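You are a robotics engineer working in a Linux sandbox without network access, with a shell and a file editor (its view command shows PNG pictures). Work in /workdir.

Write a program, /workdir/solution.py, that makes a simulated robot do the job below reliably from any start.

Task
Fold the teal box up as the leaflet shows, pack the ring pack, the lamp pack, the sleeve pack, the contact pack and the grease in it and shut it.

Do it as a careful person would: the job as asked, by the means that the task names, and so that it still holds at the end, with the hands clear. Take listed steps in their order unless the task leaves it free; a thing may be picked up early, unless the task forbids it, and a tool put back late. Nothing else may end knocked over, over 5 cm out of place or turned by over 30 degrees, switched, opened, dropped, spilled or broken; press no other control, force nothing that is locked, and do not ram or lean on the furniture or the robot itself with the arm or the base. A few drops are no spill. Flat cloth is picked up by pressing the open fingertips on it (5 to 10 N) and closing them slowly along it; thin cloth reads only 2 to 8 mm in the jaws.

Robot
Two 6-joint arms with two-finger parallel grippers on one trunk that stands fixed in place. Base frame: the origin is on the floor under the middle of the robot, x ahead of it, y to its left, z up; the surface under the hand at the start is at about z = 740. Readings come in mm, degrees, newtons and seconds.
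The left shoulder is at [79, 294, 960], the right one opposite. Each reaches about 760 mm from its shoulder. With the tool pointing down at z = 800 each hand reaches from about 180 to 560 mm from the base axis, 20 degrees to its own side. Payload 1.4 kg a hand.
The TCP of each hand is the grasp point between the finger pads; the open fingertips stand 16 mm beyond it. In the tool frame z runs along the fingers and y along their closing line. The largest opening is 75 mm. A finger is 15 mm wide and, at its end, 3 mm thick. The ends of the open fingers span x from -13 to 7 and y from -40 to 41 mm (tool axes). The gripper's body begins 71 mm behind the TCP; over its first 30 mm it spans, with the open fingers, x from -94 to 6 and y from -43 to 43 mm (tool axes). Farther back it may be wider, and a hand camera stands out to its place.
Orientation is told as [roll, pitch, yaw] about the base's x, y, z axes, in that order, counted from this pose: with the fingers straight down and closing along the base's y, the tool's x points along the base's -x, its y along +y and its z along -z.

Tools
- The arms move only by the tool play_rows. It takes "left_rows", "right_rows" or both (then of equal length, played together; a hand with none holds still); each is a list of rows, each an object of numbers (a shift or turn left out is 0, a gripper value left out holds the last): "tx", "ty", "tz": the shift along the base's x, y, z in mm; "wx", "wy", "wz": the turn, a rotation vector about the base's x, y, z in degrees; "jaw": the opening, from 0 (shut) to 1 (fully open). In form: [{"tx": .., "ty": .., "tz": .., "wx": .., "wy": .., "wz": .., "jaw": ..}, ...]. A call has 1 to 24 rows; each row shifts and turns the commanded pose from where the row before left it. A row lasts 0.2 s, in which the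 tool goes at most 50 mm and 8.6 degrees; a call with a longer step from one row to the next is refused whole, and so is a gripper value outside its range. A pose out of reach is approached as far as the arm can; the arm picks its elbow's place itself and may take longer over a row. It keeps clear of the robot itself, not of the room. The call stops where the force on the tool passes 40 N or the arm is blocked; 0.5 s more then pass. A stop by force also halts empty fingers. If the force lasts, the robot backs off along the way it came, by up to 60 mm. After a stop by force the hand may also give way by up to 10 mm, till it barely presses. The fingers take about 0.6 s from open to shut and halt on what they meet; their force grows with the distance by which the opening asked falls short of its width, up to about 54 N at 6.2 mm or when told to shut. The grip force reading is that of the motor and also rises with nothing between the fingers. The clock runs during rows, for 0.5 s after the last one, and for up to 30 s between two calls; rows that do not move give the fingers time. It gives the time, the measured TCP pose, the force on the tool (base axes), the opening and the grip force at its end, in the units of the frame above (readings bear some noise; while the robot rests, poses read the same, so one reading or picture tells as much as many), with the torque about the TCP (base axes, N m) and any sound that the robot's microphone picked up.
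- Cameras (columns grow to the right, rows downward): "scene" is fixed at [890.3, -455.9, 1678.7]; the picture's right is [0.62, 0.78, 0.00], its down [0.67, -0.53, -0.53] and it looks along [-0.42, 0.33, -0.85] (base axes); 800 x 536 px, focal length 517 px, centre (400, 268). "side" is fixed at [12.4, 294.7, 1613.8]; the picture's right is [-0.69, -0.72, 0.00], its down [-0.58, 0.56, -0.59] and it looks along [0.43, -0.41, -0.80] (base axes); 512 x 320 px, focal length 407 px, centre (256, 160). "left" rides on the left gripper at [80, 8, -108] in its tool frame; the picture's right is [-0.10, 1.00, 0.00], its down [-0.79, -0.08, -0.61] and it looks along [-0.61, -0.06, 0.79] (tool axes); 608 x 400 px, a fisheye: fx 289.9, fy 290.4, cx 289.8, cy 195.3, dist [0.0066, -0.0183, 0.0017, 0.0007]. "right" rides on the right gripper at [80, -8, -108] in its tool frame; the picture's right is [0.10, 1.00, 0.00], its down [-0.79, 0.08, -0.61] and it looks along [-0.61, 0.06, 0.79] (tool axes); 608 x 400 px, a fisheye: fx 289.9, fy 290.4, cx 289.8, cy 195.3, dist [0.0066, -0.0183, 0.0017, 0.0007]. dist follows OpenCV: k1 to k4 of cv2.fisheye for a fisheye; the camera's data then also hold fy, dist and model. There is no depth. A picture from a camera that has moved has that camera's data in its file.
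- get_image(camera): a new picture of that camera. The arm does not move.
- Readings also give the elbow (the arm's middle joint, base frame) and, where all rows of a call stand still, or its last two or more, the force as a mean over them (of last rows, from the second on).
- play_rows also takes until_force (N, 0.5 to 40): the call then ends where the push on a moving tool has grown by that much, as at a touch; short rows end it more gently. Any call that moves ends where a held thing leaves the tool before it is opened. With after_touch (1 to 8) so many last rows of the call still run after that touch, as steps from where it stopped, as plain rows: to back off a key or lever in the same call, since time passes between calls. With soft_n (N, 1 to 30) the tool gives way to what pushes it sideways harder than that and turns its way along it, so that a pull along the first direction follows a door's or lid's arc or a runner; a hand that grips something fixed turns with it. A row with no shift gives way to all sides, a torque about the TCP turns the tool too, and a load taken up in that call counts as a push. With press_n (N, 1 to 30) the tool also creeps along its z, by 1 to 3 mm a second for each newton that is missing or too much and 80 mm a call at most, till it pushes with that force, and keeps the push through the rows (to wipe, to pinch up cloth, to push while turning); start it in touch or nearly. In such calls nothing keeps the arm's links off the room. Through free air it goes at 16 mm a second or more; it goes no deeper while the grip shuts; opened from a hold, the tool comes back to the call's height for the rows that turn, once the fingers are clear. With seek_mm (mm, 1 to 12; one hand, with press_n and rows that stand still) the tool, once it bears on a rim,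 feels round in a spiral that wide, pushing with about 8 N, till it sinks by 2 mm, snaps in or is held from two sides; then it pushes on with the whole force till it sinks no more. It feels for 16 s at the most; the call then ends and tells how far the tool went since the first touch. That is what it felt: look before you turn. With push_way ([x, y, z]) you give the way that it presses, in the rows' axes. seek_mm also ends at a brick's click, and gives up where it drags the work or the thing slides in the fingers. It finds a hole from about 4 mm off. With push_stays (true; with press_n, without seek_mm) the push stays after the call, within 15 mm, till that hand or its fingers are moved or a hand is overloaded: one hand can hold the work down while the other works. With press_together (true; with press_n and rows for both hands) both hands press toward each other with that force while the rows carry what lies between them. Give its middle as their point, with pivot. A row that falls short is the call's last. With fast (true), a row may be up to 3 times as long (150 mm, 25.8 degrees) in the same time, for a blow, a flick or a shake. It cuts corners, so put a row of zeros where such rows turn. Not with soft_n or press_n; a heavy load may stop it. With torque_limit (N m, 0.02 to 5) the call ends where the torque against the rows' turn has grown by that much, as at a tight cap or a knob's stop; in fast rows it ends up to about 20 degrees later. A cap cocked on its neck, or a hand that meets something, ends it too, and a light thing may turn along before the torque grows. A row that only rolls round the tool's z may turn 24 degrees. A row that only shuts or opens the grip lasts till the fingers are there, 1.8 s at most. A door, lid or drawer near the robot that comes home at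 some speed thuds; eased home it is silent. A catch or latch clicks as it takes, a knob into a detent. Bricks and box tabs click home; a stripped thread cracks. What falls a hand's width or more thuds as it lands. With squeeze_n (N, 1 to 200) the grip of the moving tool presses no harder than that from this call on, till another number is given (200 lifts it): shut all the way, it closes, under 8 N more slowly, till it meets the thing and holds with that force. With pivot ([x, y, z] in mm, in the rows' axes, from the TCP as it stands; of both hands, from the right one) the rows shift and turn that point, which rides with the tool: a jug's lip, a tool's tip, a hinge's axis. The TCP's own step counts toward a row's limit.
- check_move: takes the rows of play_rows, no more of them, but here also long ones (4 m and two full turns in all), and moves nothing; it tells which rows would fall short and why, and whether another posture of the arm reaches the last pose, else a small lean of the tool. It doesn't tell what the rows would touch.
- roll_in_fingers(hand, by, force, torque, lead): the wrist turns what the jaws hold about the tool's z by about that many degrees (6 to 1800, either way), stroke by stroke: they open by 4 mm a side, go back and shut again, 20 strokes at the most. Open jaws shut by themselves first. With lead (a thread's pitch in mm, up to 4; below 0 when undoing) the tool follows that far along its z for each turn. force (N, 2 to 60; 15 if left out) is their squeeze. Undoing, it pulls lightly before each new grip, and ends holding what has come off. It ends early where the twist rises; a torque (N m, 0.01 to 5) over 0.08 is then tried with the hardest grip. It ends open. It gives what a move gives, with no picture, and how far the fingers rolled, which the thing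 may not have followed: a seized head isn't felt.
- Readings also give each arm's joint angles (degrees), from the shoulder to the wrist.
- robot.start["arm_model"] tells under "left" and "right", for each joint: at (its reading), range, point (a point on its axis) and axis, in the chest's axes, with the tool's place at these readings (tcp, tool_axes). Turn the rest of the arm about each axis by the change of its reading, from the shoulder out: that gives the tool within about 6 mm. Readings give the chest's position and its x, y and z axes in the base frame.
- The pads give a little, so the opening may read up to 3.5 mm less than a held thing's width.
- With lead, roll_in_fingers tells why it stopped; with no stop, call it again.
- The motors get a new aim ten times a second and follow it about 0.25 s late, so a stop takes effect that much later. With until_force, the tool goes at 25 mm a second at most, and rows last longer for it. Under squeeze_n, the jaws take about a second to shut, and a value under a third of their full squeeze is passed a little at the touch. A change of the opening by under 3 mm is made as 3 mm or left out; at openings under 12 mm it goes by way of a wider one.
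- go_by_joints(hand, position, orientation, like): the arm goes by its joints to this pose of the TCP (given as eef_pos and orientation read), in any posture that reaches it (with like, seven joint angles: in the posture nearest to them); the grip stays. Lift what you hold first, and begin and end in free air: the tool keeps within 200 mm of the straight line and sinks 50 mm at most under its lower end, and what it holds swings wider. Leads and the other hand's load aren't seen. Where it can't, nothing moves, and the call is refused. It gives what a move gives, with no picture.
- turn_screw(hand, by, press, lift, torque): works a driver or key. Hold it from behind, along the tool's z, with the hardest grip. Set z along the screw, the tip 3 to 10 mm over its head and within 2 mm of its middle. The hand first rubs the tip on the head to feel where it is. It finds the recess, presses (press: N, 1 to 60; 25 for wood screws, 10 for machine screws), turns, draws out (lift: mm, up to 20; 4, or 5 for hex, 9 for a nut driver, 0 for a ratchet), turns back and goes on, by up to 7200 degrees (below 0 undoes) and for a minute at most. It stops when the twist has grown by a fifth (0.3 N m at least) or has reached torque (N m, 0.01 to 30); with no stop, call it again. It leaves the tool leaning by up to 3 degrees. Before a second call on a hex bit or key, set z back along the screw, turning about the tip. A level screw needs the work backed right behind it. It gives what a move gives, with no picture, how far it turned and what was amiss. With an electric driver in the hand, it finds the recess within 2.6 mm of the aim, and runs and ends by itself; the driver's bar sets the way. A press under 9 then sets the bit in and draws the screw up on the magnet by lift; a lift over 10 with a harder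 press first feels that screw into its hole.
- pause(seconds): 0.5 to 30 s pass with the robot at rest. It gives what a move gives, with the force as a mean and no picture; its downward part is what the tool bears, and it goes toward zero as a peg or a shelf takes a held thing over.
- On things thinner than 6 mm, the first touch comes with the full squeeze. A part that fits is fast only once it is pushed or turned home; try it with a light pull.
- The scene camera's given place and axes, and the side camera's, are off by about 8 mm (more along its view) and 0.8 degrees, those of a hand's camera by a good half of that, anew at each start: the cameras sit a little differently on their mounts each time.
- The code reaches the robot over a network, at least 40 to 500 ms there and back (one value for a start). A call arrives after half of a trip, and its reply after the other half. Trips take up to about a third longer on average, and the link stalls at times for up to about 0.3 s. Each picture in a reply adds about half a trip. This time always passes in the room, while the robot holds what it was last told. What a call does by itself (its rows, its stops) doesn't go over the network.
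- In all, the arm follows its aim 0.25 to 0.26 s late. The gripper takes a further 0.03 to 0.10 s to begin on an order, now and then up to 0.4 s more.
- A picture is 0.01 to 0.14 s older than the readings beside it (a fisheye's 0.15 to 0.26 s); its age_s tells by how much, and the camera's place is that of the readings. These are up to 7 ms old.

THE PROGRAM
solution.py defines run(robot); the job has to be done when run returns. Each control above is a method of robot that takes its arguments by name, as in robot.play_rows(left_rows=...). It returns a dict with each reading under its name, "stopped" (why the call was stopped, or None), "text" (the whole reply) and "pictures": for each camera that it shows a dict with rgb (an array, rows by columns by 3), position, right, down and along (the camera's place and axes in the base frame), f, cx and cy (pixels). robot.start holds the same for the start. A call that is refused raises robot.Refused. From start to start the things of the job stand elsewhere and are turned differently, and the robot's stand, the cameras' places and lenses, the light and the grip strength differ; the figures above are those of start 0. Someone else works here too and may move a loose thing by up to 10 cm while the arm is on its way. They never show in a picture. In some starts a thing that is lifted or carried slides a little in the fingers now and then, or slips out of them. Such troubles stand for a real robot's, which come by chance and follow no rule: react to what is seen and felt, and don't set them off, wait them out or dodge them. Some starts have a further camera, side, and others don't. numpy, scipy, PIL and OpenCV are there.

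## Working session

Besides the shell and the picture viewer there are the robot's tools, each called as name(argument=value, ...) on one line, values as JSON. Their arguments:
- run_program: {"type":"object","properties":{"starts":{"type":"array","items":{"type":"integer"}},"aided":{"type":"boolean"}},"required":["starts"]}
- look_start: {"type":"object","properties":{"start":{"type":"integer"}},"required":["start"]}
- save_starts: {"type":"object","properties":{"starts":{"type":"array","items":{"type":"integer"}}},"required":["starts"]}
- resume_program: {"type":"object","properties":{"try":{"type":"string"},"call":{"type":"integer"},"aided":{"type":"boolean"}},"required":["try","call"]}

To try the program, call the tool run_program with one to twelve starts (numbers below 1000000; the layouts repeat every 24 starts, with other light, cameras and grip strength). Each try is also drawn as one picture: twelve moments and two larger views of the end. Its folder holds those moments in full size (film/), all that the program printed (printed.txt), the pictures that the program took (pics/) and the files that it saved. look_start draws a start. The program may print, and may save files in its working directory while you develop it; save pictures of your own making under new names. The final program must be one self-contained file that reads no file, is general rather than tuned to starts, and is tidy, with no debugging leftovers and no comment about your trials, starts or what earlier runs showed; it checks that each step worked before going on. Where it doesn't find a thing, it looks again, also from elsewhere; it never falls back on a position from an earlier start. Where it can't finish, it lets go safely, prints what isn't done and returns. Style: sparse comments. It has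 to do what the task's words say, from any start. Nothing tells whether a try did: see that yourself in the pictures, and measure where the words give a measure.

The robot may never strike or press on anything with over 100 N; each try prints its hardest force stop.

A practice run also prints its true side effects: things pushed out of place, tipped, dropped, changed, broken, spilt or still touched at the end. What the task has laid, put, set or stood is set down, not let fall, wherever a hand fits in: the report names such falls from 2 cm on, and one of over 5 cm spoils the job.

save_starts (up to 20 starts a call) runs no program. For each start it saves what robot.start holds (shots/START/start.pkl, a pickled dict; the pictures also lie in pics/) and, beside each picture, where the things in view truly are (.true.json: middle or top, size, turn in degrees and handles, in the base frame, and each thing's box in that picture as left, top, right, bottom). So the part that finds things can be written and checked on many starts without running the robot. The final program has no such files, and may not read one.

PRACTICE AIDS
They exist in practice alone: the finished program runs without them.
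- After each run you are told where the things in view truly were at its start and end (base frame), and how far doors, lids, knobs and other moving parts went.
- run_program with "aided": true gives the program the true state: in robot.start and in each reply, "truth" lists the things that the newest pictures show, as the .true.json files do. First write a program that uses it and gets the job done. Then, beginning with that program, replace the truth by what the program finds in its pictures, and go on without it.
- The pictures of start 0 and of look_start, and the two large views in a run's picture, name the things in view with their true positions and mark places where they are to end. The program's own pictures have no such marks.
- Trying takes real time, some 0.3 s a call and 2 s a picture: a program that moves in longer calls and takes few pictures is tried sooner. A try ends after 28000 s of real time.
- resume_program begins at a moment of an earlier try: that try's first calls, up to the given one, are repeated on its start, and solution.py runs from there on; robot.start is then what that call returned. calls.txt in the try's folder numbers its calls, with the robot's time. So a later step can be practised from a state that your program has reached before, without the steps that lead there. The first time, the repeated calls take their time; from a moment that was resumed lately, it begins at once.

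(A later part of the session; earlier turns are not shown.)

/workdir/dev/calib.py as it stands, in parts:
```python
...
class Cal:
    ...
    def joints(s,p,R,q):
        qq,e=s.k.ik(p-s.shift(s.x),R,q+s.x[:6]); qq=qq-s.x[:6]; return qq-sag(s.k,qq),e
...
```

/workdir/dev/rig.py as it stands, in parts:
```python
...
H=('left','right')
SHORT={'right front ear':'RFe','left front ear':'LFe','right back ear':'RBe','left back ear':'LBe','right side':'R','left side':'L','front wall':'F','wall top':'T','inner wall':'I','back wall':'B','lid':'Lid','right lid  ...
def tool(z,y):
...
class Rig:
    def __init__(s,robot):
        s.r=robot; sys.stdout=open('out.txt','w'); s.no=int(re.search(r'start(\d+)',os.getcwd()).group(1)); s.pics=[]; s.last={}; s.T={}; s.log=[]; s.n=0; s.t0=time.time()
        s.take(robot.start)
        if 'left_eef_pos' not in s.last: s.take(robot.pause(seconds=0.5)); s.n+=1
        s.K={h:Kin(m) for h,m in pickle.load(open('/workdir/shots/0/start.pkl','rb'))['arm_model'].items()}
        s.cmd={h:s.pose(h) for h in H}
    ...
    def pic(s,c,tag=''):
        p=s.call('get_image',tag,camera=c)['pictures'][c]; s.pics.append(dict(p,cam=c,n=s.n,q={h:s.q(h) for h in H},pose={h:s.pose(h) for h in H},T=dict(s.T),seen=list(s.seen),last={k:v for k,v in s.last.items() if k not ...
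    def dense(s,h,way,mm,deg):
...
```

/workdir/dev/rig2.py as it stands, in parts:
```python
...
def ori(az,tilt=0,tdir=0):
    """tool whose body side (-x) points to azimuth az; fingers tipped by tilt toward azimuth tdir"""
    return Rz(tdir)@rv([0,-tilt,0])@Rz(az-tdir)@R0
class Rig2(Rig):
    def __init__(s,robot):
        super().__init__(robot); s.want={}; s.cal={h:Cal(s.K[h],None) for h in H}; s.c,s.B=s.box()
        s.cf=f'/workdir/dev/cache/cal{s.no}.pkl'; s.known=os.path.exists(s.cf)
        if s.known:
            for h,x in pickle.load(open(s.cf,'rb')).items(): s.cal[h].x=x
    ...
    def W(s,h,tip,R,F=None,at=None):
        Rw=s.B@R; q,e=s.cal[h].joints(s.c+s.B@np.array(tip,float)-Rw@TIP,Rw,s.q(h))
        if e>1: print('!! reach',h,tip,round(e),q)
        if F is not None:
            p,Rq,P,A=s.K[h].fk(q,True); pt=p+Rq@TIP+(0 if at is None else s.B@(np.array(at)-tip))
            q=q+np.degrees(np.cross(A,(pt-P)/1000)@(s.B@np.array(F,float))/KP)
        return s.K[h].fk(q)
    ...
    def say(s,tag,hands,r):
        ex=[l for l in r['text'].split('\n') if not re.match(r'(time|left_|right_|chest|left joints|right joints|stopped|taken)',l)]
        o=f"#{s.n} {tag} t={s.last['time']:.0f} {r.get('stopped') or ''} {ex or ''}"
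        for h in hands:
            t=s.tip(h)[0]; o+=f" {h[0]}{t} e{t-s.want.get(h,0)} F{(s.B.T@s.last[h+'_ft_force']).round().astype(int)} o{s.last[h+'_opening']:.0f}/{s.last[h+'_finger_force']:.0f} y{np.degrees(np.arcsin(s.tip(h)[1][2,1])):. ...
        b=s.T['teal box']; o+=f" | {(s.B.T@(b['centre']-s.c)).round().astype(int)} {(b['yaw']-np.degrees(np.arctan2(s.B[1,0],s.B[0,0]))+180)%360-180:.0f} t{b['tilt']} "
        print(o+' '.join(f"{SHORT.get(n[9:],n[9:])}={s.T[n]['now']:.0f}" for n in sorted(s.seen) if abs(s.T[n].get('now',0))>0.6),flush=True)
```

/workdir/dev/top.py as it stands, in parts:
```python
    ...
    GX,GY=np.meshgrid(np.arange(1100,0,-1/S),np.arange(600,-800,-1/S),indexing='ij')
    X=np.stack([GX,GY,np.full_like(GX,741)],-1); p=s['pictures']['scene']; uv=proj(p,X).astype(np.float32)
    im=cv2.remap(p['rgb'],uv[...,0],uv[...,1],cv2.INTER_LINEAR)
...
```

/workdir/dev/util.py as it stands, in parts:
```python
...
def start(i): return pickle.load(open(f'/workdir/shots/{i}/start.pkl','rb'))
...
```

```bash
mkdir -p /workdir/src; cd /workdir/src; cat > a_core.py <<'E'
import cv2
import numpy as np
from scipy import ndimage
from scipy.optimize import least_squares
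from scipy.spatial.transform import Rotation

TABLE = 740.0
X, Y, Z = np.eye(3)
HANDS = ("left", "right")


class Trouble(Exception):
    """A step did not work."""


# ---------------------------------------------------------------- geometry

def vec(*a):
    return np.array(a, float)


def unit(v):
    return v / (np.linalg.norm(v) + 1e-12)


def turn(axis, deg):
    x, y, z = axis
    K = np.array([[0, -z, y], [z, 0, -x], [-y, x, 0]])
    a = np.radians(deg)
    return np.eye(3) + np.sin(a) * K + (1 - np.cos(a)) * K @ K


def rotvec(v):
    return turn(unit(v), np.linalg.norm(v))


def logrot(R):
    return Rotation.from_matrix(R).as_rotvec(degrees=True)


def heading(deg):
    return turn(Z, deg) @ X


def bearing(v):
    return np.degrees(np.arctan2(v[1], v[0]))


def wrap(deg):
    return (deg + 180) % 360 - 180


def tool(body, tilt=0, toward=0):
    """Fingers down, the gripper's body toward one bearing, the tips tilted toward another."""
    return turn(heading(toward - 90), tilt) @ turn(Z, body) @ np.diag([-1.0, 1, -1])


# ---------------------------------------------------------------- arms

TIP = vec(0, 0, 16)
STIFFNESS = vec(80, 80, 80, 10, 10, 10)   # N m / rad
BENDING = vec(0, .07, .08, .4, .45, 0)    # degrees / N m that the readings miss
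REST = vec(0, 0, 90, 0, 90, 0)


class Arm:
    """Kinematics of one arm. errors: joint offsets, shift, camera shift, camera turn."""

    def __init__(self, name):
        self.name = name
        self.sign = s = 1 if name == "right" else -1
        self.base = vec(60, -300 * s, 960)
        self.points = self.base + [[0, 0, 0], [20, 0, 0], [20, 0, 264], [265, 0, 324], [339, 0, 324], [339, 0, 324]]
        self.axes = np.array([Z * s, Y, Y, Y, -Z * s, X * s])
        self.errors = np.zeros(15)
        self.views = []
        self.q = self.aim = None

    def chain(self, q):
        R, t, P, A = np.eye(3), np.zeros(3), [], []
        for point, axis, angle in zip(self.points, self.axes, q - REST):
            P.append(R @ point + t)
            A.append(R @ axis)
            R = R @ turn(axis, angle)
            t = P[-1] - R @ point
        return R @ (self.base + [505.3, 0, 280]) + t, R @ turn(Y, 90), np.array(P), np.array(A)

    def fk(self, q):
        return self.chain(q)[:2]

    def ik(self, p, R):
        """Joint angles, and the room that is left to the nearest limit."""
        x, _, z = R.T
        wrist = p - 166.3 * z - 44 * x
        out = heading(bearing(wrist - self.base))
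        pitch = np.arctan2(-z[2], z @ out)
        up = out * np.sin(pitch) + Z * np.cos(pitch)
        J = wrist - self.base - 74 * (out * np.cos(pitch) - Z * np.sin(pitch)) - 20 * out
        span = np.linalg.norm(J)
        a, b, d = 264, 252.2, min(span, 515)
        q2 = 90 - np.degrees(np.arctan2(J[2], J @ out) + np.arccos((a * a + d * d - b * b) / (2 * a * d)))
        q3 = 193.76 - np.degrees(np.arccos((a * a + b * b - d * d) / (2 * a * b)))
        q4 = np.degrees(pitch) - q2 - q3 + 90
        side = self.sign * np.degrees(np.arcsin(z @ np.cross(Z, out)))
        q6 = self.sign * np.degrees(np.arctan2(x @ np.cross(up, z), -x @ up))
        room = min((510 - span) / 2, 88 - abs(q4), 75 - abs(side), 118 - abs(q6), 150 - q3,
                   (p[0] + R[0] @ [80, 0, -108] - 150) / 3, (wrist[0] - 160) / 3)
        return vec(self.sign * bearing(out), q2, q3, q4, 90 - side, q6), room

    def sag(self, q):
        p, R, P, A = self.chain(q)
        loads = ((P[1:3].mean(0), 1.2, 1), (P[2:4].mean(0), 1.0, 2), (P[4], .5, 3), (p + R @ [-44, 0, -110], 1.0, 5))
        torque = sum(np.cross(at - P, -9.81e-3 * kg * Z) * (np.arange(6) <= last)[:, None] for at, kg, last in loads)
        return BENDING * (torque * A).sum(1)

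    def shift(self, errors):
        q = vec(0, 20, 90, 70, 90, 0)
        return errors[6:9] + self.fk(q)[0] - self.fk(q + np.r_[0, 0, 0, errors[3:6]])[0]

    def true_pose(self, q):
        p, R = self.fk(q + self.errors[:6] + self.sag(q))
        return p + self.shift(self.errors), R

    def command(self, point, R, at=TIP, force=None):
        """Joint aim that puts the tool's point `at` on `point` while it pushes with `force`."""
        q = self.ik(point - R @ at - self.shift(self.errors), R)[0] - self.errors[:6]
        q = q - self.sag(q)
        if force is not None:
            p, R, P, A = self.chain(q)
            q = q + np.degrees(np.cross(A, p + R @ at - P) @ force / 1000 / STIFFNESS)
        return q


class Way:
    """A waypoint: where the tool's point `at` goes, its axes, the opening in mm and the push."""

    def __init__(self, point=None, R=None, jaw=None, force=None, at=None):
        self.point, self.R, self.jaw, self.force, self.at = point, R, jaw, force, at


class Motion:
    """Moves the hands along waypoints that are given in a frame on the table."""

    def __init__(self, robot):
        self.robot = robot
        self.arms = {h: Arm(h) for h in HANDS}
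        self.origin, self.axes = vec(0, 0, TABLE), np.eye(3)
        self.read = {}
        self.take(robot.start)
        self.want = {}
        for h in HANDS:
            self.resync(h)

    def take(self, reply):
        self.read.update(reply)
        for h, arm in self.arms.items():
            if h + "_eef_pos" in reply:
                R = Rotation.from_euler("xyz", reply[h + "_orientation"], degrees=True).as_matrix() @ tool(0)
                arm.q = arm.ik(vec(*reply[h + "_eef_pos"]), R)[0]
        return reply

    def call(self, name, **args):
        return self.take(getattr(self.robot, name)(**args))

    def resync(self, h):
        arm = self.arms[h]
        arm.aim = arm.fk(arm.q)
        p, R = arm.true_pose(arm.q)
        self.want[h] = Way(p + R @ TIP, R, at=TIP)

    def world(self, p):
        return self.origin + self.axes @ p

    def local(self, p):
        return (p - self.origin) @ self.axes

    def tip(self, h, at=TIP):
        p, R = self.arms[h].true_pose(self.arms[h].q)
        return self.local(p + R @ at)

    def room(self, h, point, R, at=TIP):
        R = self.axes @ R
        return self.arms[h].ik(self.world(point) - R @ at, R)[1]

    def resolve(self, h, way):
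        """Fills what the waypoint leaves out from the one before, and gives the joint aim."""
        last = self.want[h]
        at = last.at if way.at is None else way.at
        point = last.point + last.R @ (at - last.at) if way.point is None else self.world(way.point)
        R = last.R if way.R is None else self.axes @ way.R
        force = None if way.force is None else self.axes @ way.force
        self.want[h] = Way(point, R, way.jaw, force, at)
        return self.arms[h].command(point, R, at, force)

    def move(self, step=45, **hands):
        """Straight lines, at most `step` mm a row."""
        paths = {}
        for h in HANDS:
            p, R = self.arms[h].aim
            for way in hands.pop(h, ()):
                p1, R1 = self.arms[h].fk(self.resolve(h, way))
                w = logrot(R1 @ R.T)
                n = int(max(np.linalg.norm(p1 - p) / step, np.linalg.norm(w) / 8)) + 1
                paths.setdefault(h, []).extend(
                    (p + (p1 - p) * k / n, rotvec(w * k / n) @ R, way.jaw) for k in range(1, n + 1))
                p, R = p1, R1
        return self.play(paths, **hands)

    def fly(self, **hands):
        """Through free air, by the joints."""
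        paths = {}
        for h, ways in hands.items():
            arm = self.arms[h]
            q = arm.ik(*arm.aim)[0]
            for way in ways:
                q1 = self.resolve(h, way)
                for n in range(1, 80):
                    poses = [arm.fk(q + (q1 - q) * k / n) for k in range(n + 1)]
                    if all(np.linalg.norm(a[0] - b[0]) < 48 and np.trace(a[1] @ b[1].T) > 2.9785
                           for a, b in zip(poses, poses[1:])):
                        break
                paths.setdefault(h, []).extend((*pose, way.jaw) for pose in poses[1:])
                q = q1
        return self.play(paths)

    def play(self, paths, **options):
        for first in range(0, max(map(len, paths.values())), 24):
            parts = {h: path[first:first + 24] for h, path in paths.items() if len(path) > first}
            args = {}
            for h, part in parts.items():
                arm, rows = self.arms[h], []
                for p, R, jaw in part:
                    step = np.r_[p - arm.aim[0], logrot(R @ arm.aim[1].T)]
                    rows.append(dict(zip(("tx", "ty", "tz", "wx", "wy", "wz"), np.round(step, 4).tolist())))
                    if jaw is not None:
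                        rows[-1]["jaw"] = float(np.clip(jaw / 75, 0, 1))
                    arm.aim = p, R
                args[h + "_rows"] = rows + [{"tx": 0.0}] * (max(map(len, parts.values())) - len(rows))
            reply = self.call("play_rows", **args, **options)
            if reply["stopped"] or "out of reach" in reply["text"]:
                for h in parts:
                    self.resync(h)
                return False
        return True
E
cat > /workdir/dev/build.py <<'E'
"""dev: exec the src parts into one namespace and add logging"""
import glob,os,re,sys,pickle,time
def source(parts=None):
    return '\n\n'.join(open(f).read() for f in sorted(glob.glob('/workdir/src/[a-z]_*.py')) if parts is None or os.path.basename(f)[0] in parts)
SHORT={'right front ear':'RFe','left front ear':'LFe','right back ear':'RBe','left back ear':'LBe','right side':'R','left side':'L','front wall':'F','wall top':'T','inner wall':'I','back wall':'B','lid':'Lid','right lid wing':'Rw','left lid wing':'Lw','lid flap':'Flap'}
def logged(Base,ns):
    import numpy as np
    np.set_printoptions(precision=1,suppress=True,linewidth=200)
    class G(Base):
        def __init__(s,robot):
            sys.stdout=open('out.txt','w',buffering=1); s.no=int(re.search(r'start(\d+)',os.getcwd()).group(1)); s.T={}; s.n=0; s.log=[]; s.pics=[]; s.seen=[]; s.tag=''; s.moved=[]
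            if 'left_eef_pos' not in robot.start: robot.start=dict(robot.start,**robot.pause(seconds=.5)); s.n+=1
            super().__init__(robot)
        def cached_cal(s):
            f=f'/workdir/dev/cache/cal{s.no}.pkl'
            for h,x in pickle.load(open(f,'rb')).items(): s.arms[h].errors=x; s.resync(h)
        def take(s,r):
            if 'truth' in r: s.seen=[t['name'] for t in r['truth']]
            for t in r.get('truth',[]): s.T[t['name']]=t
            s.log.append({k:v for k,v in r.items() if k!='pictures'})
            return super().take(r)
        def call(s,name,**a):
            r=super().call(name,**a); s.n+=1
            if name=='get_image':
                s.pics.append(dict(r['pictures'][a['camera']],cam=a['camera'],n=s.n,q={h:m.q for h,m in s.arms.items()},errors={h:m.errors for h,m in s.arms.items()},T=dict(s.T),seen=list(s.seen),tag=s.tag))
            ex=[l for l in r['text'].split('\n') if l and not re.match(r'(time|left_|right_|chest|left joints|right joints|stopped|taken)',l)]
            hs=[h for h in s.arms if h+'_rows' in a]
            fn=[f.function for f in __import__('inspect').stack()[1:6] if f.function not in('play','move','fly','call')][:1]
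            o=f"#{s.n} {fn[0] if fn else ''} {s.tag} t={s.read['time']:.0f} {r.get('stopped') or ''} {ex or ''}" if name!='get_image' else f"#{s.n} pic {a['camera']}"
            for h in hs:
                w=s.want[h]; t=s.tip(h,w.at); o+=f" {h[0]}{t.round().astype(int)} e{(t-s.local(w.point)).round().astype(int)} F{(s.read[h+'_ft_force']@s.axes).round().astype(int)} o{s.read[h+'_opening']:.0f}/{s.read[h+'_finger_force']:.0f}"
            b=s.T.get('teal box')
            if b: o+=f" | {b['centre'][0]:.0f},{b['centre'][1]:.0f},{b['yaw']%360:.0f}"+(f" t{b['tilt']} z{b['centre'][2]:.0f}" if b['tilt'] or b['centre'][2]>742 else '')+' '
            now={SHORT.get(n[9:],n[9:]):round(s.T[n]['now']) for n in sorted(s.seen) if 'now' in s.T[n]}
            old=s.__dict__.setdefault('old',{}); o+=' '.join(f"{k}={v}" for k,v in now.items() if v!=old.get(k,0)); old.update(now)
            print(re.sub(r' +',' ',o).replace('[ ','['),flush=True); s.tag=''
            return r
        def true_frame(s):
            b=s.T['teal box']; s.origin=ns['vec'](*b['centre'][:2],740); s.axes=ns['turn'](ns['Z'],b['yaw'])
        def now(s,name): return s.T.get('teal box '+name,{}).get('now',0)
        def save(s): pickle.dump((s.log,s.pics),open('log.pkl','wb'))
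    return G
E
cd /workdir; cat > solution.py <<'E'
import sys; sys.path.insert(0,'/workdir/dev')
import build; exec(build.source('a'))
G=build.logged(Motion,globals())
def rad(g,h,p): return bearing((g.world(p)-g.arms[h].base)@g.axes)
def lean(g,h,p,tilt,body=0):
    a=rad(g,h,p); return tool(a+body,tilt,a)
def drag(g,goal,yaw,N,mu):
    g.true_frame(); pts={'left':vec(0,-165,3),'right':vec(0,200,3)}
    Rs={h:lean(g,h,p,25) for h,p in pts.items()}
    g.fly(**{h:[Way(p+Z*60,Rs[h],0)] for h,p in pts.items()})
    g.move(step=15,**{h:[Way(p+Z*8),Way(p-Z*4),Way(p,force=-Z*N)] for h,p in pts.items()})
    d=g.local(vec(*goal,740)); a=wrap(yaw-bearing(g.axes[:,0])); W={h:[] for h in pts}; n=16
    for h,p in pts.items():
        P=[turn(Z,a*k/n)@p+d*k/n for k in range(n+1)]
        W[h]=[Way(P[k],force=-Z*N+unit(P[k]-P[k-1])*mu*N) for k in range(1,n+1)]
    g.move(**W)
    g.move(**{h:[Way(),Way(W[h][-1].point+Z*100)] for h in W})
def hold(g,h,p,R,N=24,lat=np.zeros(3)):
    g.fly(**{h:[Way(p+Z*90,R,0,at=TIP)]})
    g.move(step=15,**{h:[Way(p+Z*8),Way(p-Z*4),Way(p,force=-Z*N+lat)]})
def stroke(g,h,H,az,L,body,pitch,roll,S,top=162):
    u=heading(az); R=turn(heading(az-90),roll)@tool(body,abs(pitch),az+90*np.sign(pitch))
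    at=TIP+Y*37.5*np.sign(R[:,1]@u)
    er=lambda a:u*np.cos(np.radians(a))+Z*np.sin(np.radians(a)); et=lambda a:er(a+90)
    E=H+u*L; E[2]=0; print('room',g.room(h,E+u*10,R,at))
    g.fly(**{h:[Way(E+u*10+Z*90,R,75,at=at)]})
    g.tag='down'; g.move(step=15,**{h:[Way(E+u*10+Z*8),Way(E+u*10-Z*2,force=-Z*2)]})
    g.tag='press'; g.move(step=12,**{h:[Way(E,force=-Z*3-u*S)]})
    g.tag='lift'; g.move(step=10,**{h:[Way(H+er(a)*L-Z*2,force=-er(a)*S+et(a)*min(3,a/5)) for a in (5,12,20,28,35)]})
    g.tag='up'; g.move(step=12,**{h:[Way(H+u*15+Z*28,force=-u*6),Way(H+u*2+Z*28,force=-u*5)]})
    g.tag='over'; g.move(step=12,**{h:[Way(H+er(a)*29-et(a)*2.5,force=et(a)*5) for a in np.arange(top,95,-12)[::-1]]})
    g.call('pause',seconds=3)
    g.tag='back'; g.move(step=20,**{h:[Way(H+er(a)*29-et(a)*2.5) for a in np.arange(top,70,-20)]+[Way(H+u*12+Z*90)]})
def run(robot):
    g=G(robot); g.cached_cal(); k=[8,56,80].index(g.no)
    try:
        drag(g,(400,-120),176,(6,10,14)[k],.3)
        g.true_frame(); S=(8,11,14)[k]
        p=vec(0,-62,3); hold(g,'left',p,lean(g,'left',p,28,-70))
        g.true_frame(); stroke(g,'right',vec(-101.5,55,1.5),180,53.5,90,15,-4,S)
        g.true_frame(); stroke(g,'right',vec(101.5,55,1.5),0,53.5,90,-10,-6,S)
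        g.call('get_image',camera='scene')
    finally: g.save()
E
python3 - <<'E'
import sys; sys.path.insert(0,'/workdir/dev')
import build; exec(build.source('a'))
import rig2,aik
print(np.abs(tool(30,20,100)-rig2.ori(30,20,100)).max())
for h in HANDS:
    a=Arm(h); q=vec(-30,60,60,20,120,-80); print(a.ik(*a.fk(q)),aik.aik(h,*a.fk(q)))
E
```

```text
2.220446049250313e-16
(array([-30.,  60.,  60.,  20., 120., -80.]), np.float64(17.599133956986748)) (array([-30.,  60.,  60.,  20., 120., -80.]), np.float64(474.80173208602656))
(array([-30.,  60.,  60.,  20., 120., -80.]), np.float64(17.599133956986748)) (array([-30.,  60.,  60.,  20., 120., -80.]), np.float64(474.80173208602656))
```

run_program(starts=[8,56,80], aided=true)

```text
start 8: the program ran to its end; ended at 48 s after 23 calls; force stops 0; side effects: kitbox is still touched; picture: runs/017_start8/film.png
truly, at the start (base frame, mm): teal box middle [505.0, 21.0, 741.0], turned 161.0 degrees; ring pack middle [612.0, 309.0, 750.0], turned -54.0 degrees; teal box inside top [505.0, 19.0, 743.0], turned 161.0 degrees; lamp pack middle [536.0, 373.0, 751.0], turned -38.0 degrees; sleeve pack middle [393.0, 244.0, 750.0], turned -137.0 degrees; contact pack middle [462.0, 310.0, 749.0], turned 155.0 degrees; grease middle [301.0, 219.0, 750.0], turned -89.0 degrees; teal box right back ear middle [347.0, -43.0, 741.0], turned to 0.0 degrees (shut 90.0, open 0.0); teal box right side middle [384.0, 63.0, 741.0], turned to 0.0 degrees (shut 90.0, open 0.0); teal box right lid wing middle [320.0, -152.0, 741.0], turned to 0.0 degrees (shut 90.0, open 0.0); teal box right front ear middle [422.0, 169.0, 741.0], turned to -0.0 degrees (shut 90.0, open 0.0); teal box back wall middle [468.0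, -86.0, 741.0], turned to -0.0 degrees (shut 90.0, open 0.0); green patch lead middle [287.0, 473.0, 743.0]; green patch plug middle [405.0, 439.0, 745.0], turned -78.0 degrees; teal box lid middle [432.0, -188.0, 741.0], turned to 0.0 degrees (shut 90.0, open 0.0); teal box front wall middle [543.0, 128.0, 741.0], turned to -0.0 degrees (shut 90.0, open 0.0)
truly, at the end (base frame, mm): teal box middle [378.0, -61.0, 741.0], turned 157.0 degrees; ring pack middle [612.0, 309.0, 750.0], turned -54.0 degrees; teal box inside top [377.0, -63.0, 743.0], turned 157.0 degrees; lamp pack middle [536.0, 373.0, 751.0], turned -38.0 degrees; sleeve pack middle [393.0, 244.0, 750.0], turned -137.0 degrees; contact pack middle [462.0, 310.0, 749.0], turned 155.0 degrees; grease middle [301.0, 219.0, 750.0], turned -89.0 degrees; teal box front wall middle [422.0, 43.0, 742.0], turned to 0.0 degrees (shut 90.0, open 0.0); teal box wall top middle [434.0, 70.0, 742.0], turned to 0.1 degrees (shut 90.0, open 0.0); teal box inner wall middle [445.0, 98.0, 742.0], turned to 0.1 degrees (shut 90.0, open 0.0); teal box left front ear middle [540.0, -8.0, 742.0], turned to 0.0 degrees (shut 90.0, open 0.0); teal box left side middle [496.0, -111.0, 742.0], turned to 0.0 degrees (shut 90.0, open 0.0); teal box left back ear middle [452.0, -215.0, 742.0], turned to 0.0 degrees (shut 90.0, open 0.0); teal box back wall middle [334.0, -166.0, 741.0], turned to -0.0 degrees (shut 90.0, open 0.0); teal box right front ear middle [304.0, 92.0, 742.0], turned to 0.0 degrees (shut 90.0, open 0.0); teal box right side middle [260.0, -11.0, 742.0], turned to 0.0 degrees (shut 90.0, open 0.0)
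truly, parts that move: teal box right back ear turns from 90 (shut) to 0 (open) degrees: 0 at the start, 0 to 0 on the way, 0 at the end; teal box right side turns from 90 (shut) to 0 (open) degrees: 0 at the start, 0 to 0 on the way, 0 at the end; teal box right lid wing turns from 90 (shut) to 0 (open) degrees: 0 at the start, 0 to 0 on the way, 0 at the end; teal box right front ear turns from 90 (shut) to 0 (open) degrees: -0 at the start, -0 to -0 on the way, 0 at the end; teal box back wall turns from 90 (shut) to 0 (open) degrees: -0 at the start, -0 to -0 on the way, -0 at the end; teal box lid turns from 90 (shut) to 0 (open) degrees: 0 at the start, 0 to 0 on the way, -0 at the end; teal box front wall turns from 90 (shut) to 0 (open) degrees: -0 at the start, -0 to -0 on the way, 0 at the end; teal box inner wall turns from 90 (shut) to 0 (open) degrees: -0 at the start, -0 to 0.1 on the way, 0.1 at the end

start 56: the program ran to its end; ended at 46 s after 23 calls; force stops 0; side effects: kitbox is still touched; picture: runs/017_start56/film.png
truly, at the start (base frame, mm): teal box middle [505.0, 21.0, 741.0], turned 161.0 degrees; ring pack middle [612.0, 309.0, 750.0], turned -54.0 degrees; teal box inside top [505.0, 19.0, 743.0], turned 161.0 degrees; lamp pack middle [536.0, 373.0, 751.0], turned -38.0 degrees; sleeve pack middle [393.0, 244.0, 750.0], turned -137.0 degrees; contact pack middle [462.0, 310.0, 749.0], turned 155.0 degrees; grease middle [301.0, 219.0, 750.0], turned -89.0 degrees; teal box right back ear middle [347.0, -43.0, 741.0], turned to 0.0 degrees (shut 90.0, open 0.0); teal box right side middle [384.0, 63.0, 741.0], turned to 0.0 degrees (shut 90.0, open 0.0); teal box right lid wing middle [320.0, -152.0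, 741.0], turned to 0.0 degrees (shut 90.0, open 0.0); teal box right front ear middle [422.0, 169.0, 741.0], turned to -0.0 degrees (shut 90.0, open 0.0); green patch lead middle [287.0, 473.0, 743.0]; green patch plug middle [405.0, 439.0, 745.0], turned -78.0 degrees; teal box back wall middle [468.0, -86.0, 741.0], turned to -0.0 degrees (shut 90.0, open 0.0); teal box lid middle [432.0, -188.0, 741.0], turned to 0.0 degrees (shut 90.0, open 0.0); teal box front wall middle [543.0, 128.0, 741.0], turned to -0.0 degrees (shut 90.0, open 0.0)
truly, at the end (base frame, mm): teal box middle [411.0, -77.0, 741.0], turned 162.0 degrees; ring pack middle [612.0, 309.0, 750.0], turned -54.0 degrees; teal box inside top [410.0, -78.0, 743.0], turned 162.0 degrees; lamp pack middle [536.0, 373.0, 751.0], turned -38.0 degrees; sleeve pack middle [393.0, 244.0, 750.0], turned -137.0 degrees; contact pack middle [462.0, 310.0, 749.0], turned 155.0 degrees; grease middle [301.0, 219.0, 750.0], turned -89.0 degrees; teal box front wall middle [445.0, 31.0, 742.0], turned to 0.0 degrees (shut 90.0, open 0.0); teal box wall top middle [454.0, 60.0, 742.0], turned to 0.1 degrees (shut 90.0, open 0.0); teal box inner wall middle [463.0, 88.0, 742.0], turned to 0.1 degrees (shut 90.0, open 0.0); teal box back wall middle [376.0, -185.0, 741.0], turned to -0.0 degrees (shut 90.0, open 0.0); teal box right front ear middle [323.0, 69.0, 742.0], turned to 0.0 degrees (shut 90.0, open 0.0); teal box right side middle [288.0, -38.0, 742.0], turned to 0.0 degrees (shut 90.0, open 0.0); teal box left side middle [533.0, -116.0, 741.0], turned to 0.0 degrees (shut 90.0, open 0.0); teal box left front ear middle [567.0, -8.0, 742.0], turned to 0.1 degrees (shut 90.0, open 0.0); teal box left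 back ear middle [498.0, -223.0, 742.0], turned to 0.0 degrees (shut 90.0, open 0.0)
truly, parts that move: teal box right back ear turns from 90 (shut) to 0 (open) degrees: 0 at the start, 0 to 0 on the way, 0 at the end; teal box right side turns from 90 (shut) to 0 (open) degrees: 0 at the start, 0 to 0 on the way, 0 at the end; teal box right lid wing turns from 90 (shut) to 0 (open) degrees: 0 at the start, 0 to 0 on the way, 0 at the end; teal box right front ear turns from 90 (shut) to 0 (open) degrees: -0 at the start, -0 to -0 on the way, 0 at the end; teal box back wall turns from 90 (shut) to 0 (open) degrees: -0 at the start, -0 to -0 on the way, -0 at the end; teal box lid turns from 90 (shut) to 0 (open) degrees: 0 at the start, 0 to 0 on the way, 0 at the end; teal box front wall turns from 90 (shut) to 0 (open) degrees: -0 at the start, -0 to -0 on the way, 0 at the end; teal box inner wall turns from 90 (shut) to 0 (open) degrees: -0 at the start, -0 to 0.1 on the way, 0.1 at the end

start 80: the program ran to its end; ended at 54 s after 23 calls; force stops 0; side effects: kitbox is still touched; picture: runs/017_start80/film.png
truly, at the start (base frame, mm): teal box middle [505.0, 21.0, 741.0], turned 161.0 degrees; ring pack middle [612.0, 309.0, 750.0], turned -54.0 degrees; teal box inside top [505.0, 19.0, 743.0], turned 161.0 degrees; lamp pack middle [536.0, 373.0, 751.0], turned -38.0 degrees; sleeve pack middle [393.0, 244.0, 750.0], turned -137.0 degrees; contact pack middle [462.0, 310.0, 749.0], turned 155.0 degrees; grease middle [301.0, 219.0, 750.0], turned -89.0 degrees; teal box right back ear middle [347.0, -43.0, 741.0], turned to 0.0 degrees (shut 90.0, open 0.0); teal box right side middle [384.0, 63.0, 741.0], turned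 to 0.0 degrees (shut 90.0, open 0.0); teal box right lid wing middle [320.0, -152.0, 741.0], turned to 0.0 degrees (shut 90.0, open 0.0); teal box back wall middle [468.0, -86.0, 741.0], turned to -0.0 degrees (shut 90.0, open 0.0); teal box right front ear middle [422.0, 169.0, 741.0], turned to -0.0 degrees (shut 90.0, open 0.0); teal box lid middle [432.0, -188.0, 741.0], turned to 0.0 degrees (shut 90.0, open 0.0); green patch lead middle [287.0, 473.0, 743.0]; green patch plug middle [405.0, 439.0, 745.0], turned -78.0 degrees; teal box front wall middle [543.0, 128.0, 741.0], turned to -0.0 degrees (shut 90.0, open 0.0)
truly, at the end (base frame, mm): teal box middle [353.0, -43.0, 742.0], turned 147.0 degrees; ring pack middle [612.0, 309.0, 750.0], turned -54.0 degrees; teal box inside top [352.0, -44.0, 743.0], turned 147.0 degrees; lamp pack middle [536.0, 373.0, 751.0], turned -38.0 degrees; sleeve pack middle [393.0, 244.0, 750.0], turned -137.0 degrees; contact pack middle [462.0, 310.0, 749.0], turned 155.0 degrees; grease middle [301.0, 219.0, 750.0], turned -89.0 degrees; teal box front wall middle [415.0, 52.0, 742.0], turned to 0.0 degrees (shut 90.0, open 0.0); teal box wall top middle [431.0, 77.0, 742.0], turned to -0.0 degrees (shut 90.0, open 0.0); teal box left front ear middle [522.0, -19.0, 742.0], turned to 0.0 degrees (shut 90.0, open 0.0); teal box left side middle [460.0, -113.0, 741.0], turned to -0.0 degrees (shut 90.0, open 0.0); teal box inner wall middle [447.0, 102.0, 742.0], turned to 0.1 degrees (shut 90.0, open 0.0); teal box left back ear middle [399.0, -207.0, 742.0], turned to 0.1 degrees (shut 90.0, open 0.0); teal box right front ear middle [307.0, 121.0, 742.0], turned to 0.0 degrees (shut 90.0, open 0.0); teal box back wall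 middle [291.0, -138.0, 742.0], turned to 0.0 degrees (shut 90.0, open 0.0); teal box right side middle [246.0, 27.0, 742.0], turned to 0.0 degrees (shut 90.0, open 0.0)
truly, parts that move: teal box right back ear turns from 90 (shut) to 0 (open) degrees: 0 at the start, 0 to 0 on the way, 0 at the end; teal box right side turns from 90 (shut) to 0 (open) degrees: 0 at the start, 0 to 0 on the way, 0 at the end; teal box right lid wing turns from 90 (shut) to 0 (open) degrees: 0 at the start, 0 to 0.1 on the way, 0.1 at the end; teal box back wall turns from 90 (shut) to 0 (open) degrees: -0 at the start, -0 to -0 on the way, 0 at the end; teal box right front ear turns from 90 (shut) to 0 (open) degrees: -0 at the start, -0 to -0 on the way, 0 at the end; teal box lid turns from 90 (shut) to 0 (open) degrees: 0 at the start, 0 to 0 on the way, 0 at the end; teal box front wall turns from 90 (shut) to 0 (open) degrees: -0 at the start, -0 to -0 on the way, 0 at the end; teal box inner wall turns from 90 (shut) to 0 (open) degrees: -0 at the start, -0 to 0.1 on the way, 0.1 at the end
```

```bash
cd /workdir; for d in runs/017_*; do echo $d; cat $d/out.txt; done
```

```text
runs/017_start56
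#1 drag t=2 l[3 -165 62] e[3 0 -1] F[9 1 0] o0/40 r[1 199 61] e[1 -1 -2] F[-2 -4 -1] o0/40 | 505,21,161 
#2 drag t=4 l[5 -168 -3] e[5 -3 -6] F[6 0 10] o0/40 r[1 198 4] e[1 -2 1] F[-2 -2 12] o0/40 | 505,21,161 
#3 drag t=8 l[90 -3 1] e[-6 -12 -2] F[-5 -3 7] o0/40 r[1 352 4] e[-1 -8 1] F[-2 -5 9] o0/41 | 429,-80,171 
#4 drag t=10 l[97 2 99] e[1 -6 -4] F[0 -1 -2] o0/40 r[3 360 101] e[1 -1 -2] F[2 -1 -2] o0/40 | 428,-81,171 
#5 hold t=13 l[1 -65 94] e[1 -3 1] F[0 -1 0] o0/40 | 428,-81,171 
#6 hold t=17 l[9 -71 -6] e[9 -9 -9] F[3 -1 22] o0/40 | 428,-80,171 
room 11.897496003060724
#7 stroke t=21 r[-166 56 92] e[-1 1 2] F[6 2 0] o75/0 | 428,-80,171 
#8 stroke down t=23 r[-163 58 0] e[2 3 2] F[0 0 4] o75/0 | 428,-80,171 
#9 stroke press t=25 r[-143 59 -1] e[12 4 -1] F[-11 0 4] o75/0 | 424,-79,169 
#10 stroke lift t=27 r[-62 63 6] e[83 8 -25] F[-1 -2 1] o75/0 | 410,-77,162 
#11 stroke up t=28 r[-62 56 17] e[42 1 -13] F[-6 -1 -3] o75/0 | 410,-77,162 
#12 stroke over t=30 r[-43 63 4] e[31 8 -9] F[-1 0 6] o75/0 | 410,-77,162 
#13 stroke t=34 | 410,-77,162 
#14 stroke back t=36 r[-111 53 87] e[2 -2 -5] F[1 1 -1] o75/0 | 410,-77,162 
room -29.62913804760882
#15 stroke t=37 ['right hand out of reach, approached as far as the arm can: row 1 (row 1: joint 6 at its end (1 is at the shoulder); short by 9.0 mm and 1.0 degrees)'] r[-31 34 99] e[-196 -21 9] F[-6 -3 0] o75/0 | 410,-77,162 
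#16 stroke down t=38 ['right hand out of reach, approached as far as the arm can: row 2 (row 2: joint 6 at its end (1 is at the shoulder); short by 16.0 mm and 1.0 degrees)'] r[-57 33 91] e[-222 -22 93] F[-3 -1 0] o75/0 | 410,-77,162 
#17 stroke press t=39 ['right hand out of reach, approached as far as the arm can: row 1 (row 1: joint 6 at its end (1 is at the shoulder); short by 8.0 mm and 1.0 degrees)'] r[-54 34 89] e[-209 -21 89] F[-3 -1 0] o75/0 | 410,-77,162 
#18 stroke lift t=40 ['right hand out of reach, approached as far as the arm can: row 1 (row 1: joint 6 at its end (1 is at the shoulder); short by 5.0 mm and 1.0 degrees)'] r[-50 35 89] e[-196 -20 59] F[-1 -1 -1] o75/0 | 410,-77,162 
#19 stroke up t=41 ['right hand out of reach, approached as far as the arm can: row 1 (row 1: joint 6 at its end (1 is at the shoulder); short by 6.0 mm and 1.0 degrees)'] r[-46 36 86] e[-149 -19 57] F[-6 -2 0] o75/0 | 410,-77,162 
#20 stroke over t=42 ['right hand out of reach, approached as far as the arm can: row 2 (row 2: joint 6 at its end (1 is at the shoulder); short by 12.0 mm and 1.0 degrees)'] r[-36 38 82] e[-111 -17 69] F[-2 -1 0] o75/0 | 410,-77,162 
#21 stroke t=45 | 411,-77,162 
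#22 stroke back t=46 ['right hand out of reach, approached as far as the arm can: row 1 (row 1: joint 6 at its end (1 is at the shoulder); short by 10.0 mm and 0.0 degrees)'] r[-29 41 77] e[-142 -14 -14] F[-2 -1 -1] o75/0 | 411,-77,162 
#23 pic scene | 411,-77,162 
runs/017_start8
#1 drag t=2 l[4 -166 65] e[4 -1 2] F[10 1 0] o0/41 r[-1 199 63] e[-1 -1 0] F[-1 -1 -1] o0/41 | 505,21,161 
#2 drag t=5 l[3 -165 1] e[3 0 -2] F[-1 0 6] o0/41 r[0 198 3] e[0 -2 0] F[1 -1 5] o0/41 | 505,21,161 
#3 drag t=8 l[90 -3 3] e[-6 -11 0] F[-2 -3 5] o0/42 r[1 356 3] e[-1 -5 0] F[-2 -3 4] o0/41 | 426,-83,171 
#4 drag t=10 l[95 4 98] e[-1 -4 -5] F[-6 2 -1] o0/42 r[6 360 100] e[4 0 -3] F[0 -1 -4] o0/41 | 426,-83,171 
#5 hold t=13 l[1 -64 95] e[1 -2 2] F[3 -2 1] o0/41 | 426,-83,171 
#6 hold t=18 stopped in row 17 (left hand): the arm was blocked (hand on something outside); the commanded pose is now the measured one ['stops so far: 1'] l[-8 -65 6] e[-8 -3 3] F[-1 1 -2] o0/41 | 427,-83,170 
room 11.415666669503992
#7 stroke t=22 ['stops so far: 1'] r[-163 54 88] e[2 -1 -2] F[6 1 0] o75/0 | 427,-83,170 
#8 stroke down t=24 ['stops so far: 1'] r[-158 55 -3] e[7 0 -1] F[6 2 5] o75/0 | 427,-83,170 
#9 stroke press t=26 ['stops so far: 1'] r[-134 54 -4] e[21 -1 -4] F[-4 2 6] o75/0 | 409,-81,171 
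#10 stroke lift t=28 ['stops so far: 1'] r[-82 62 2] e[63 7 -28] F[-8 -1 -2] o75/0 | 377,-61,156 
#11 stroke up t=29 ['stops so far: 1'] r[-59 57 12] e[45 2 -17] F[-7 -1 -3] o75/0 | 377,-61,156 
#12 stroke over t=31 ['stops so far: 1'] r[-40 63 1] e[34 8 -12] F[0 1 8] o75/0 | 377,-61,156 
#13 stroke t=35 ['stops so far: 1'] | 377,-61,156 
#14 stroke back t=37 ['stops so far: 1'] r[-109 53 84] e[5 -2 -7] F[0 -1 -2] o75/0 | 378,-61,157 
room -47.09057039357103
#15 stroke t=38 ['right hand out of reach, approached as far as the arm can: row 1 (row 1: joint 6 at its end (1 is at the shoulder); short by 19.0 mm and 1.0 degrees)', 'stops so far: 1'] r[-77 36 95] e[-242 -19 5] F[-4 -2 0] o75/0 | 378,-61,157 
#16 stroke down t=39 ['right hand out of reach, approached as far as the arm can: row 2 (row 2: joint 6 at its end (1 is at the shoulder); short by 16.0 mm and 1.0 degrees)', 'stops so far: 1'] r[-102 31 86] e[-267 -24 88] F[-2 -2 0] o75/0 | 378,-61,157 
#17 stroke press t=40 ['right hand out of reach, approached as far as the arm can: row 2 (row 2: joint 6 at its end (1 is at the shoulder); short by 12.0 mm and 1.0 degrees)', 'stops so far: 1'] r[-93 34 83] e[-248 -21 83] F[-5 -2 0] o75/0 | 378,-61,157 
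#18 stroke lift t=41 ['right hand out of reach, approached as far as the arm can: row 1 (row 1: joint 6 at its end (1 is at the shoulder); short by 6.0 mm and 0.0 degrees)', 'stops so far: 1'] r[-89 35 81] e[-235 -20 51] F[-2 0 0] o75/0 | 378,-61,157 
#19 stroke up t=42 ['right hand out of reach, approached as far as the arm can: row 1 (row 1: joint 6 at its end (1 is at the shoulder); short by 6.0 mm and 1.0 degrees)', 'stops so far: 1'] r[-85 36 80] e[-188 -19 51] F[-2 -2 -1] o75/0 | 378,-61,157 
#20 stroke over t=43 ['right hand out of reach, approached as far as the arm can: row 1 (row 1: joint 6 at its end (1 is at the shoulder); short by 9.0 mm and 1.0 degrees)', 'stops so far: 1'] r[-80 37 78] e[-155 -18 66] F[-2 -1 -1] o75/0 | 378,-61,157 
#21 stroke t=47 ['stops so far: 1'] | 378,-61,157 
#22 stroke back t=48 ['right hand out of reach, approached as far as the arm can: row 1 (row 1: joint 6 at its end (1 is at the shoulder); short by 10.0 mm and 0.0 degrees)', 'stops so far: 1'] r[-73 39 75] e[-187 -16 -16] F[-4 -3 0] o75/0 | 378,-61,157 
#23 pic scene | 378,-61,157 
runs/017_start80
#1 drag t=2 l[2 -167 64] e[2 -2 1] F[10 1 0] o0/42 r[0 200 59] e[0 0 -4] F[-1 -1 0] o0/42 | 505,21,161 
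#2 drag t=5 l[5 -167 -1] e[5 -2 -4] F[-3 -1 13] o0/42 r[4 200 3] e[4 0 0] F[1 2 15] o0/42 | 505,21,161 
#3 drag t=9 l[87 -9 2] e[-9 -17 -1] F[-4 -6 12] o0/42 r[6 354 3] e[4 -7 0] F[-3 -7 12] o0/42 | 427,-82,171 
#4 drag t=11 l[96 2 101] e[0 -6 -2] F[-6 1 -1] o0/42 r[4 360 100] e[2 -1 -3] F[0 1 -5] o0/43 | 426,-83,171 
#5 hold t=14 l[2 -65 93] e[2 -3 0] F[3 -2 0] o0/42 | 426,-83,171 
#6 hold t=19 stopped in row 17 (left hand): the arm was blocked (hand on something outside); the commanded pose is now the measured one ['stops so far: 1'] l[-7 -64 6] e[-7 -2 3] F[-3 3 -1] o0/42 | 427,-84,171 
room 12.371271870700525
#7 stroke t=23 ['stops so far: 1'] r[-165 57 89] e[0 2 -1] F[5 1 0] o75/0 | 427,-84,171 
#8 stroke down t=25 ['stops so far: 1'] r[-162 57 0] e[3 2 2] F[8 2 6] o75/0 | 427,-84,171 
#9 stroke press t=28 ['stops so far: 1'] r[-113 55 -1] e[42 0 -1] F[-9 2 8] o75/2 | 393,-77,169 
#10 stroke lift t=30 ['stops so far: 1'] r[-47 60 3] e[98 5 -27] F[1 0 3] o75/0 | 354,-45,148 
#11 stroke up t=32 ['stops so far: 1'] r[-61 56 12] e[43 1 -17] F[-4 -1 -2] o75/0 | 353,-43,147 
#12 stroke over t=35 ['stops so far: 1'] r[-47 61 4] e[28 6 -9] F[-4 1 7] o74/0 | 353,-43,147 
#13 stroke t=38 ['stops so far: 1'] | 353,-43,147 
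#14 stroke back t=41 ['stops so far: 1'] r[-109 54 85] e[4 -1 -7] F[0 0 -1] o75/0 | 353,-43,147 
room -53.8625150278626
#15 stroke t=43 ['right hand out of reach, approached as far as the arm can: row 5 (row 5: the arm would meet the other arm; short by 14.0 mm and 8.0 degrees)', 'stops so far: 1'] r[-97 47 87] e[-262 -8 -3] F[-1 0 0] o75/0 | 353,-43,147 
#16 stroke down t=44 ['right hand out of reach, approached as far as the arm can: row 1 (row 1: the arm would meet the other arm; short by 14.0 mm and 0.0 degrees)', 'stops so far: 1'] r[-118 16 89] e[-283 -39 91] F[-2 -1 -1] o75/0 | 353,-43,147 
#17 stroke press t=45 ['right hand out of reach, approached as far as the arm can: row 1 (row 1: the arm would meet the other arm; short by 12.0 mm and 1.0 degrees)', 'stops so far: 1'] r[-118 16 89] e[-273 -39 89] F[-2 -1 -1] o75/0 | 353,-43,147 
#18 stroke lift t=46 ['right hand out of reach, approached as far as the arm can: row 1 (row 1: the arm would meet the other arm; short by 9.0 mm and 1.0 degrees)', 'stops so far: 1'] r[-118 16 89] e[-263 -39 59] F[-1 0 0] o75/0 | 353,-43,147 
#19 stroke up t=47 ['right hand out of reach, approached as far as the arm can: row 1 (row 1: the arm would meet the other arm; short by 12.0 mm and 0.0 degrees)', 'stops so far: 1'] r[-118 16 89] e[-222 -39 59] F[-1 -1 0] o75/0 | 353,-43,147 
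#20 stroke over t=48 ['right hand out of reach, approached as far as the arm can: row 1 (row 1: the arm would meet the other arm; short by 12.0 mm and 0.0 degrees)', 'stops so far: 1'] r[-118 16 89] e[-193 -39 76] F[-1 -1 0] o75/0 | 353,-43,147 
#21 stroke t=52 ['stops so far: 1'] | 353,-43,147 
#22 stroke back t=53 ['right hand out of reach, approached as far as the arm can: row 1 (row 1: the arm would meet the other arm; short by 20.0 mm and 0.0 degrees)', 'stops so far: 1'] r[-118 16 89] e[-232 -39 -2] F[-1 -1 -1] o75/0 | 353,-43,147 
#23 pic scene | 353,-43,147 
```

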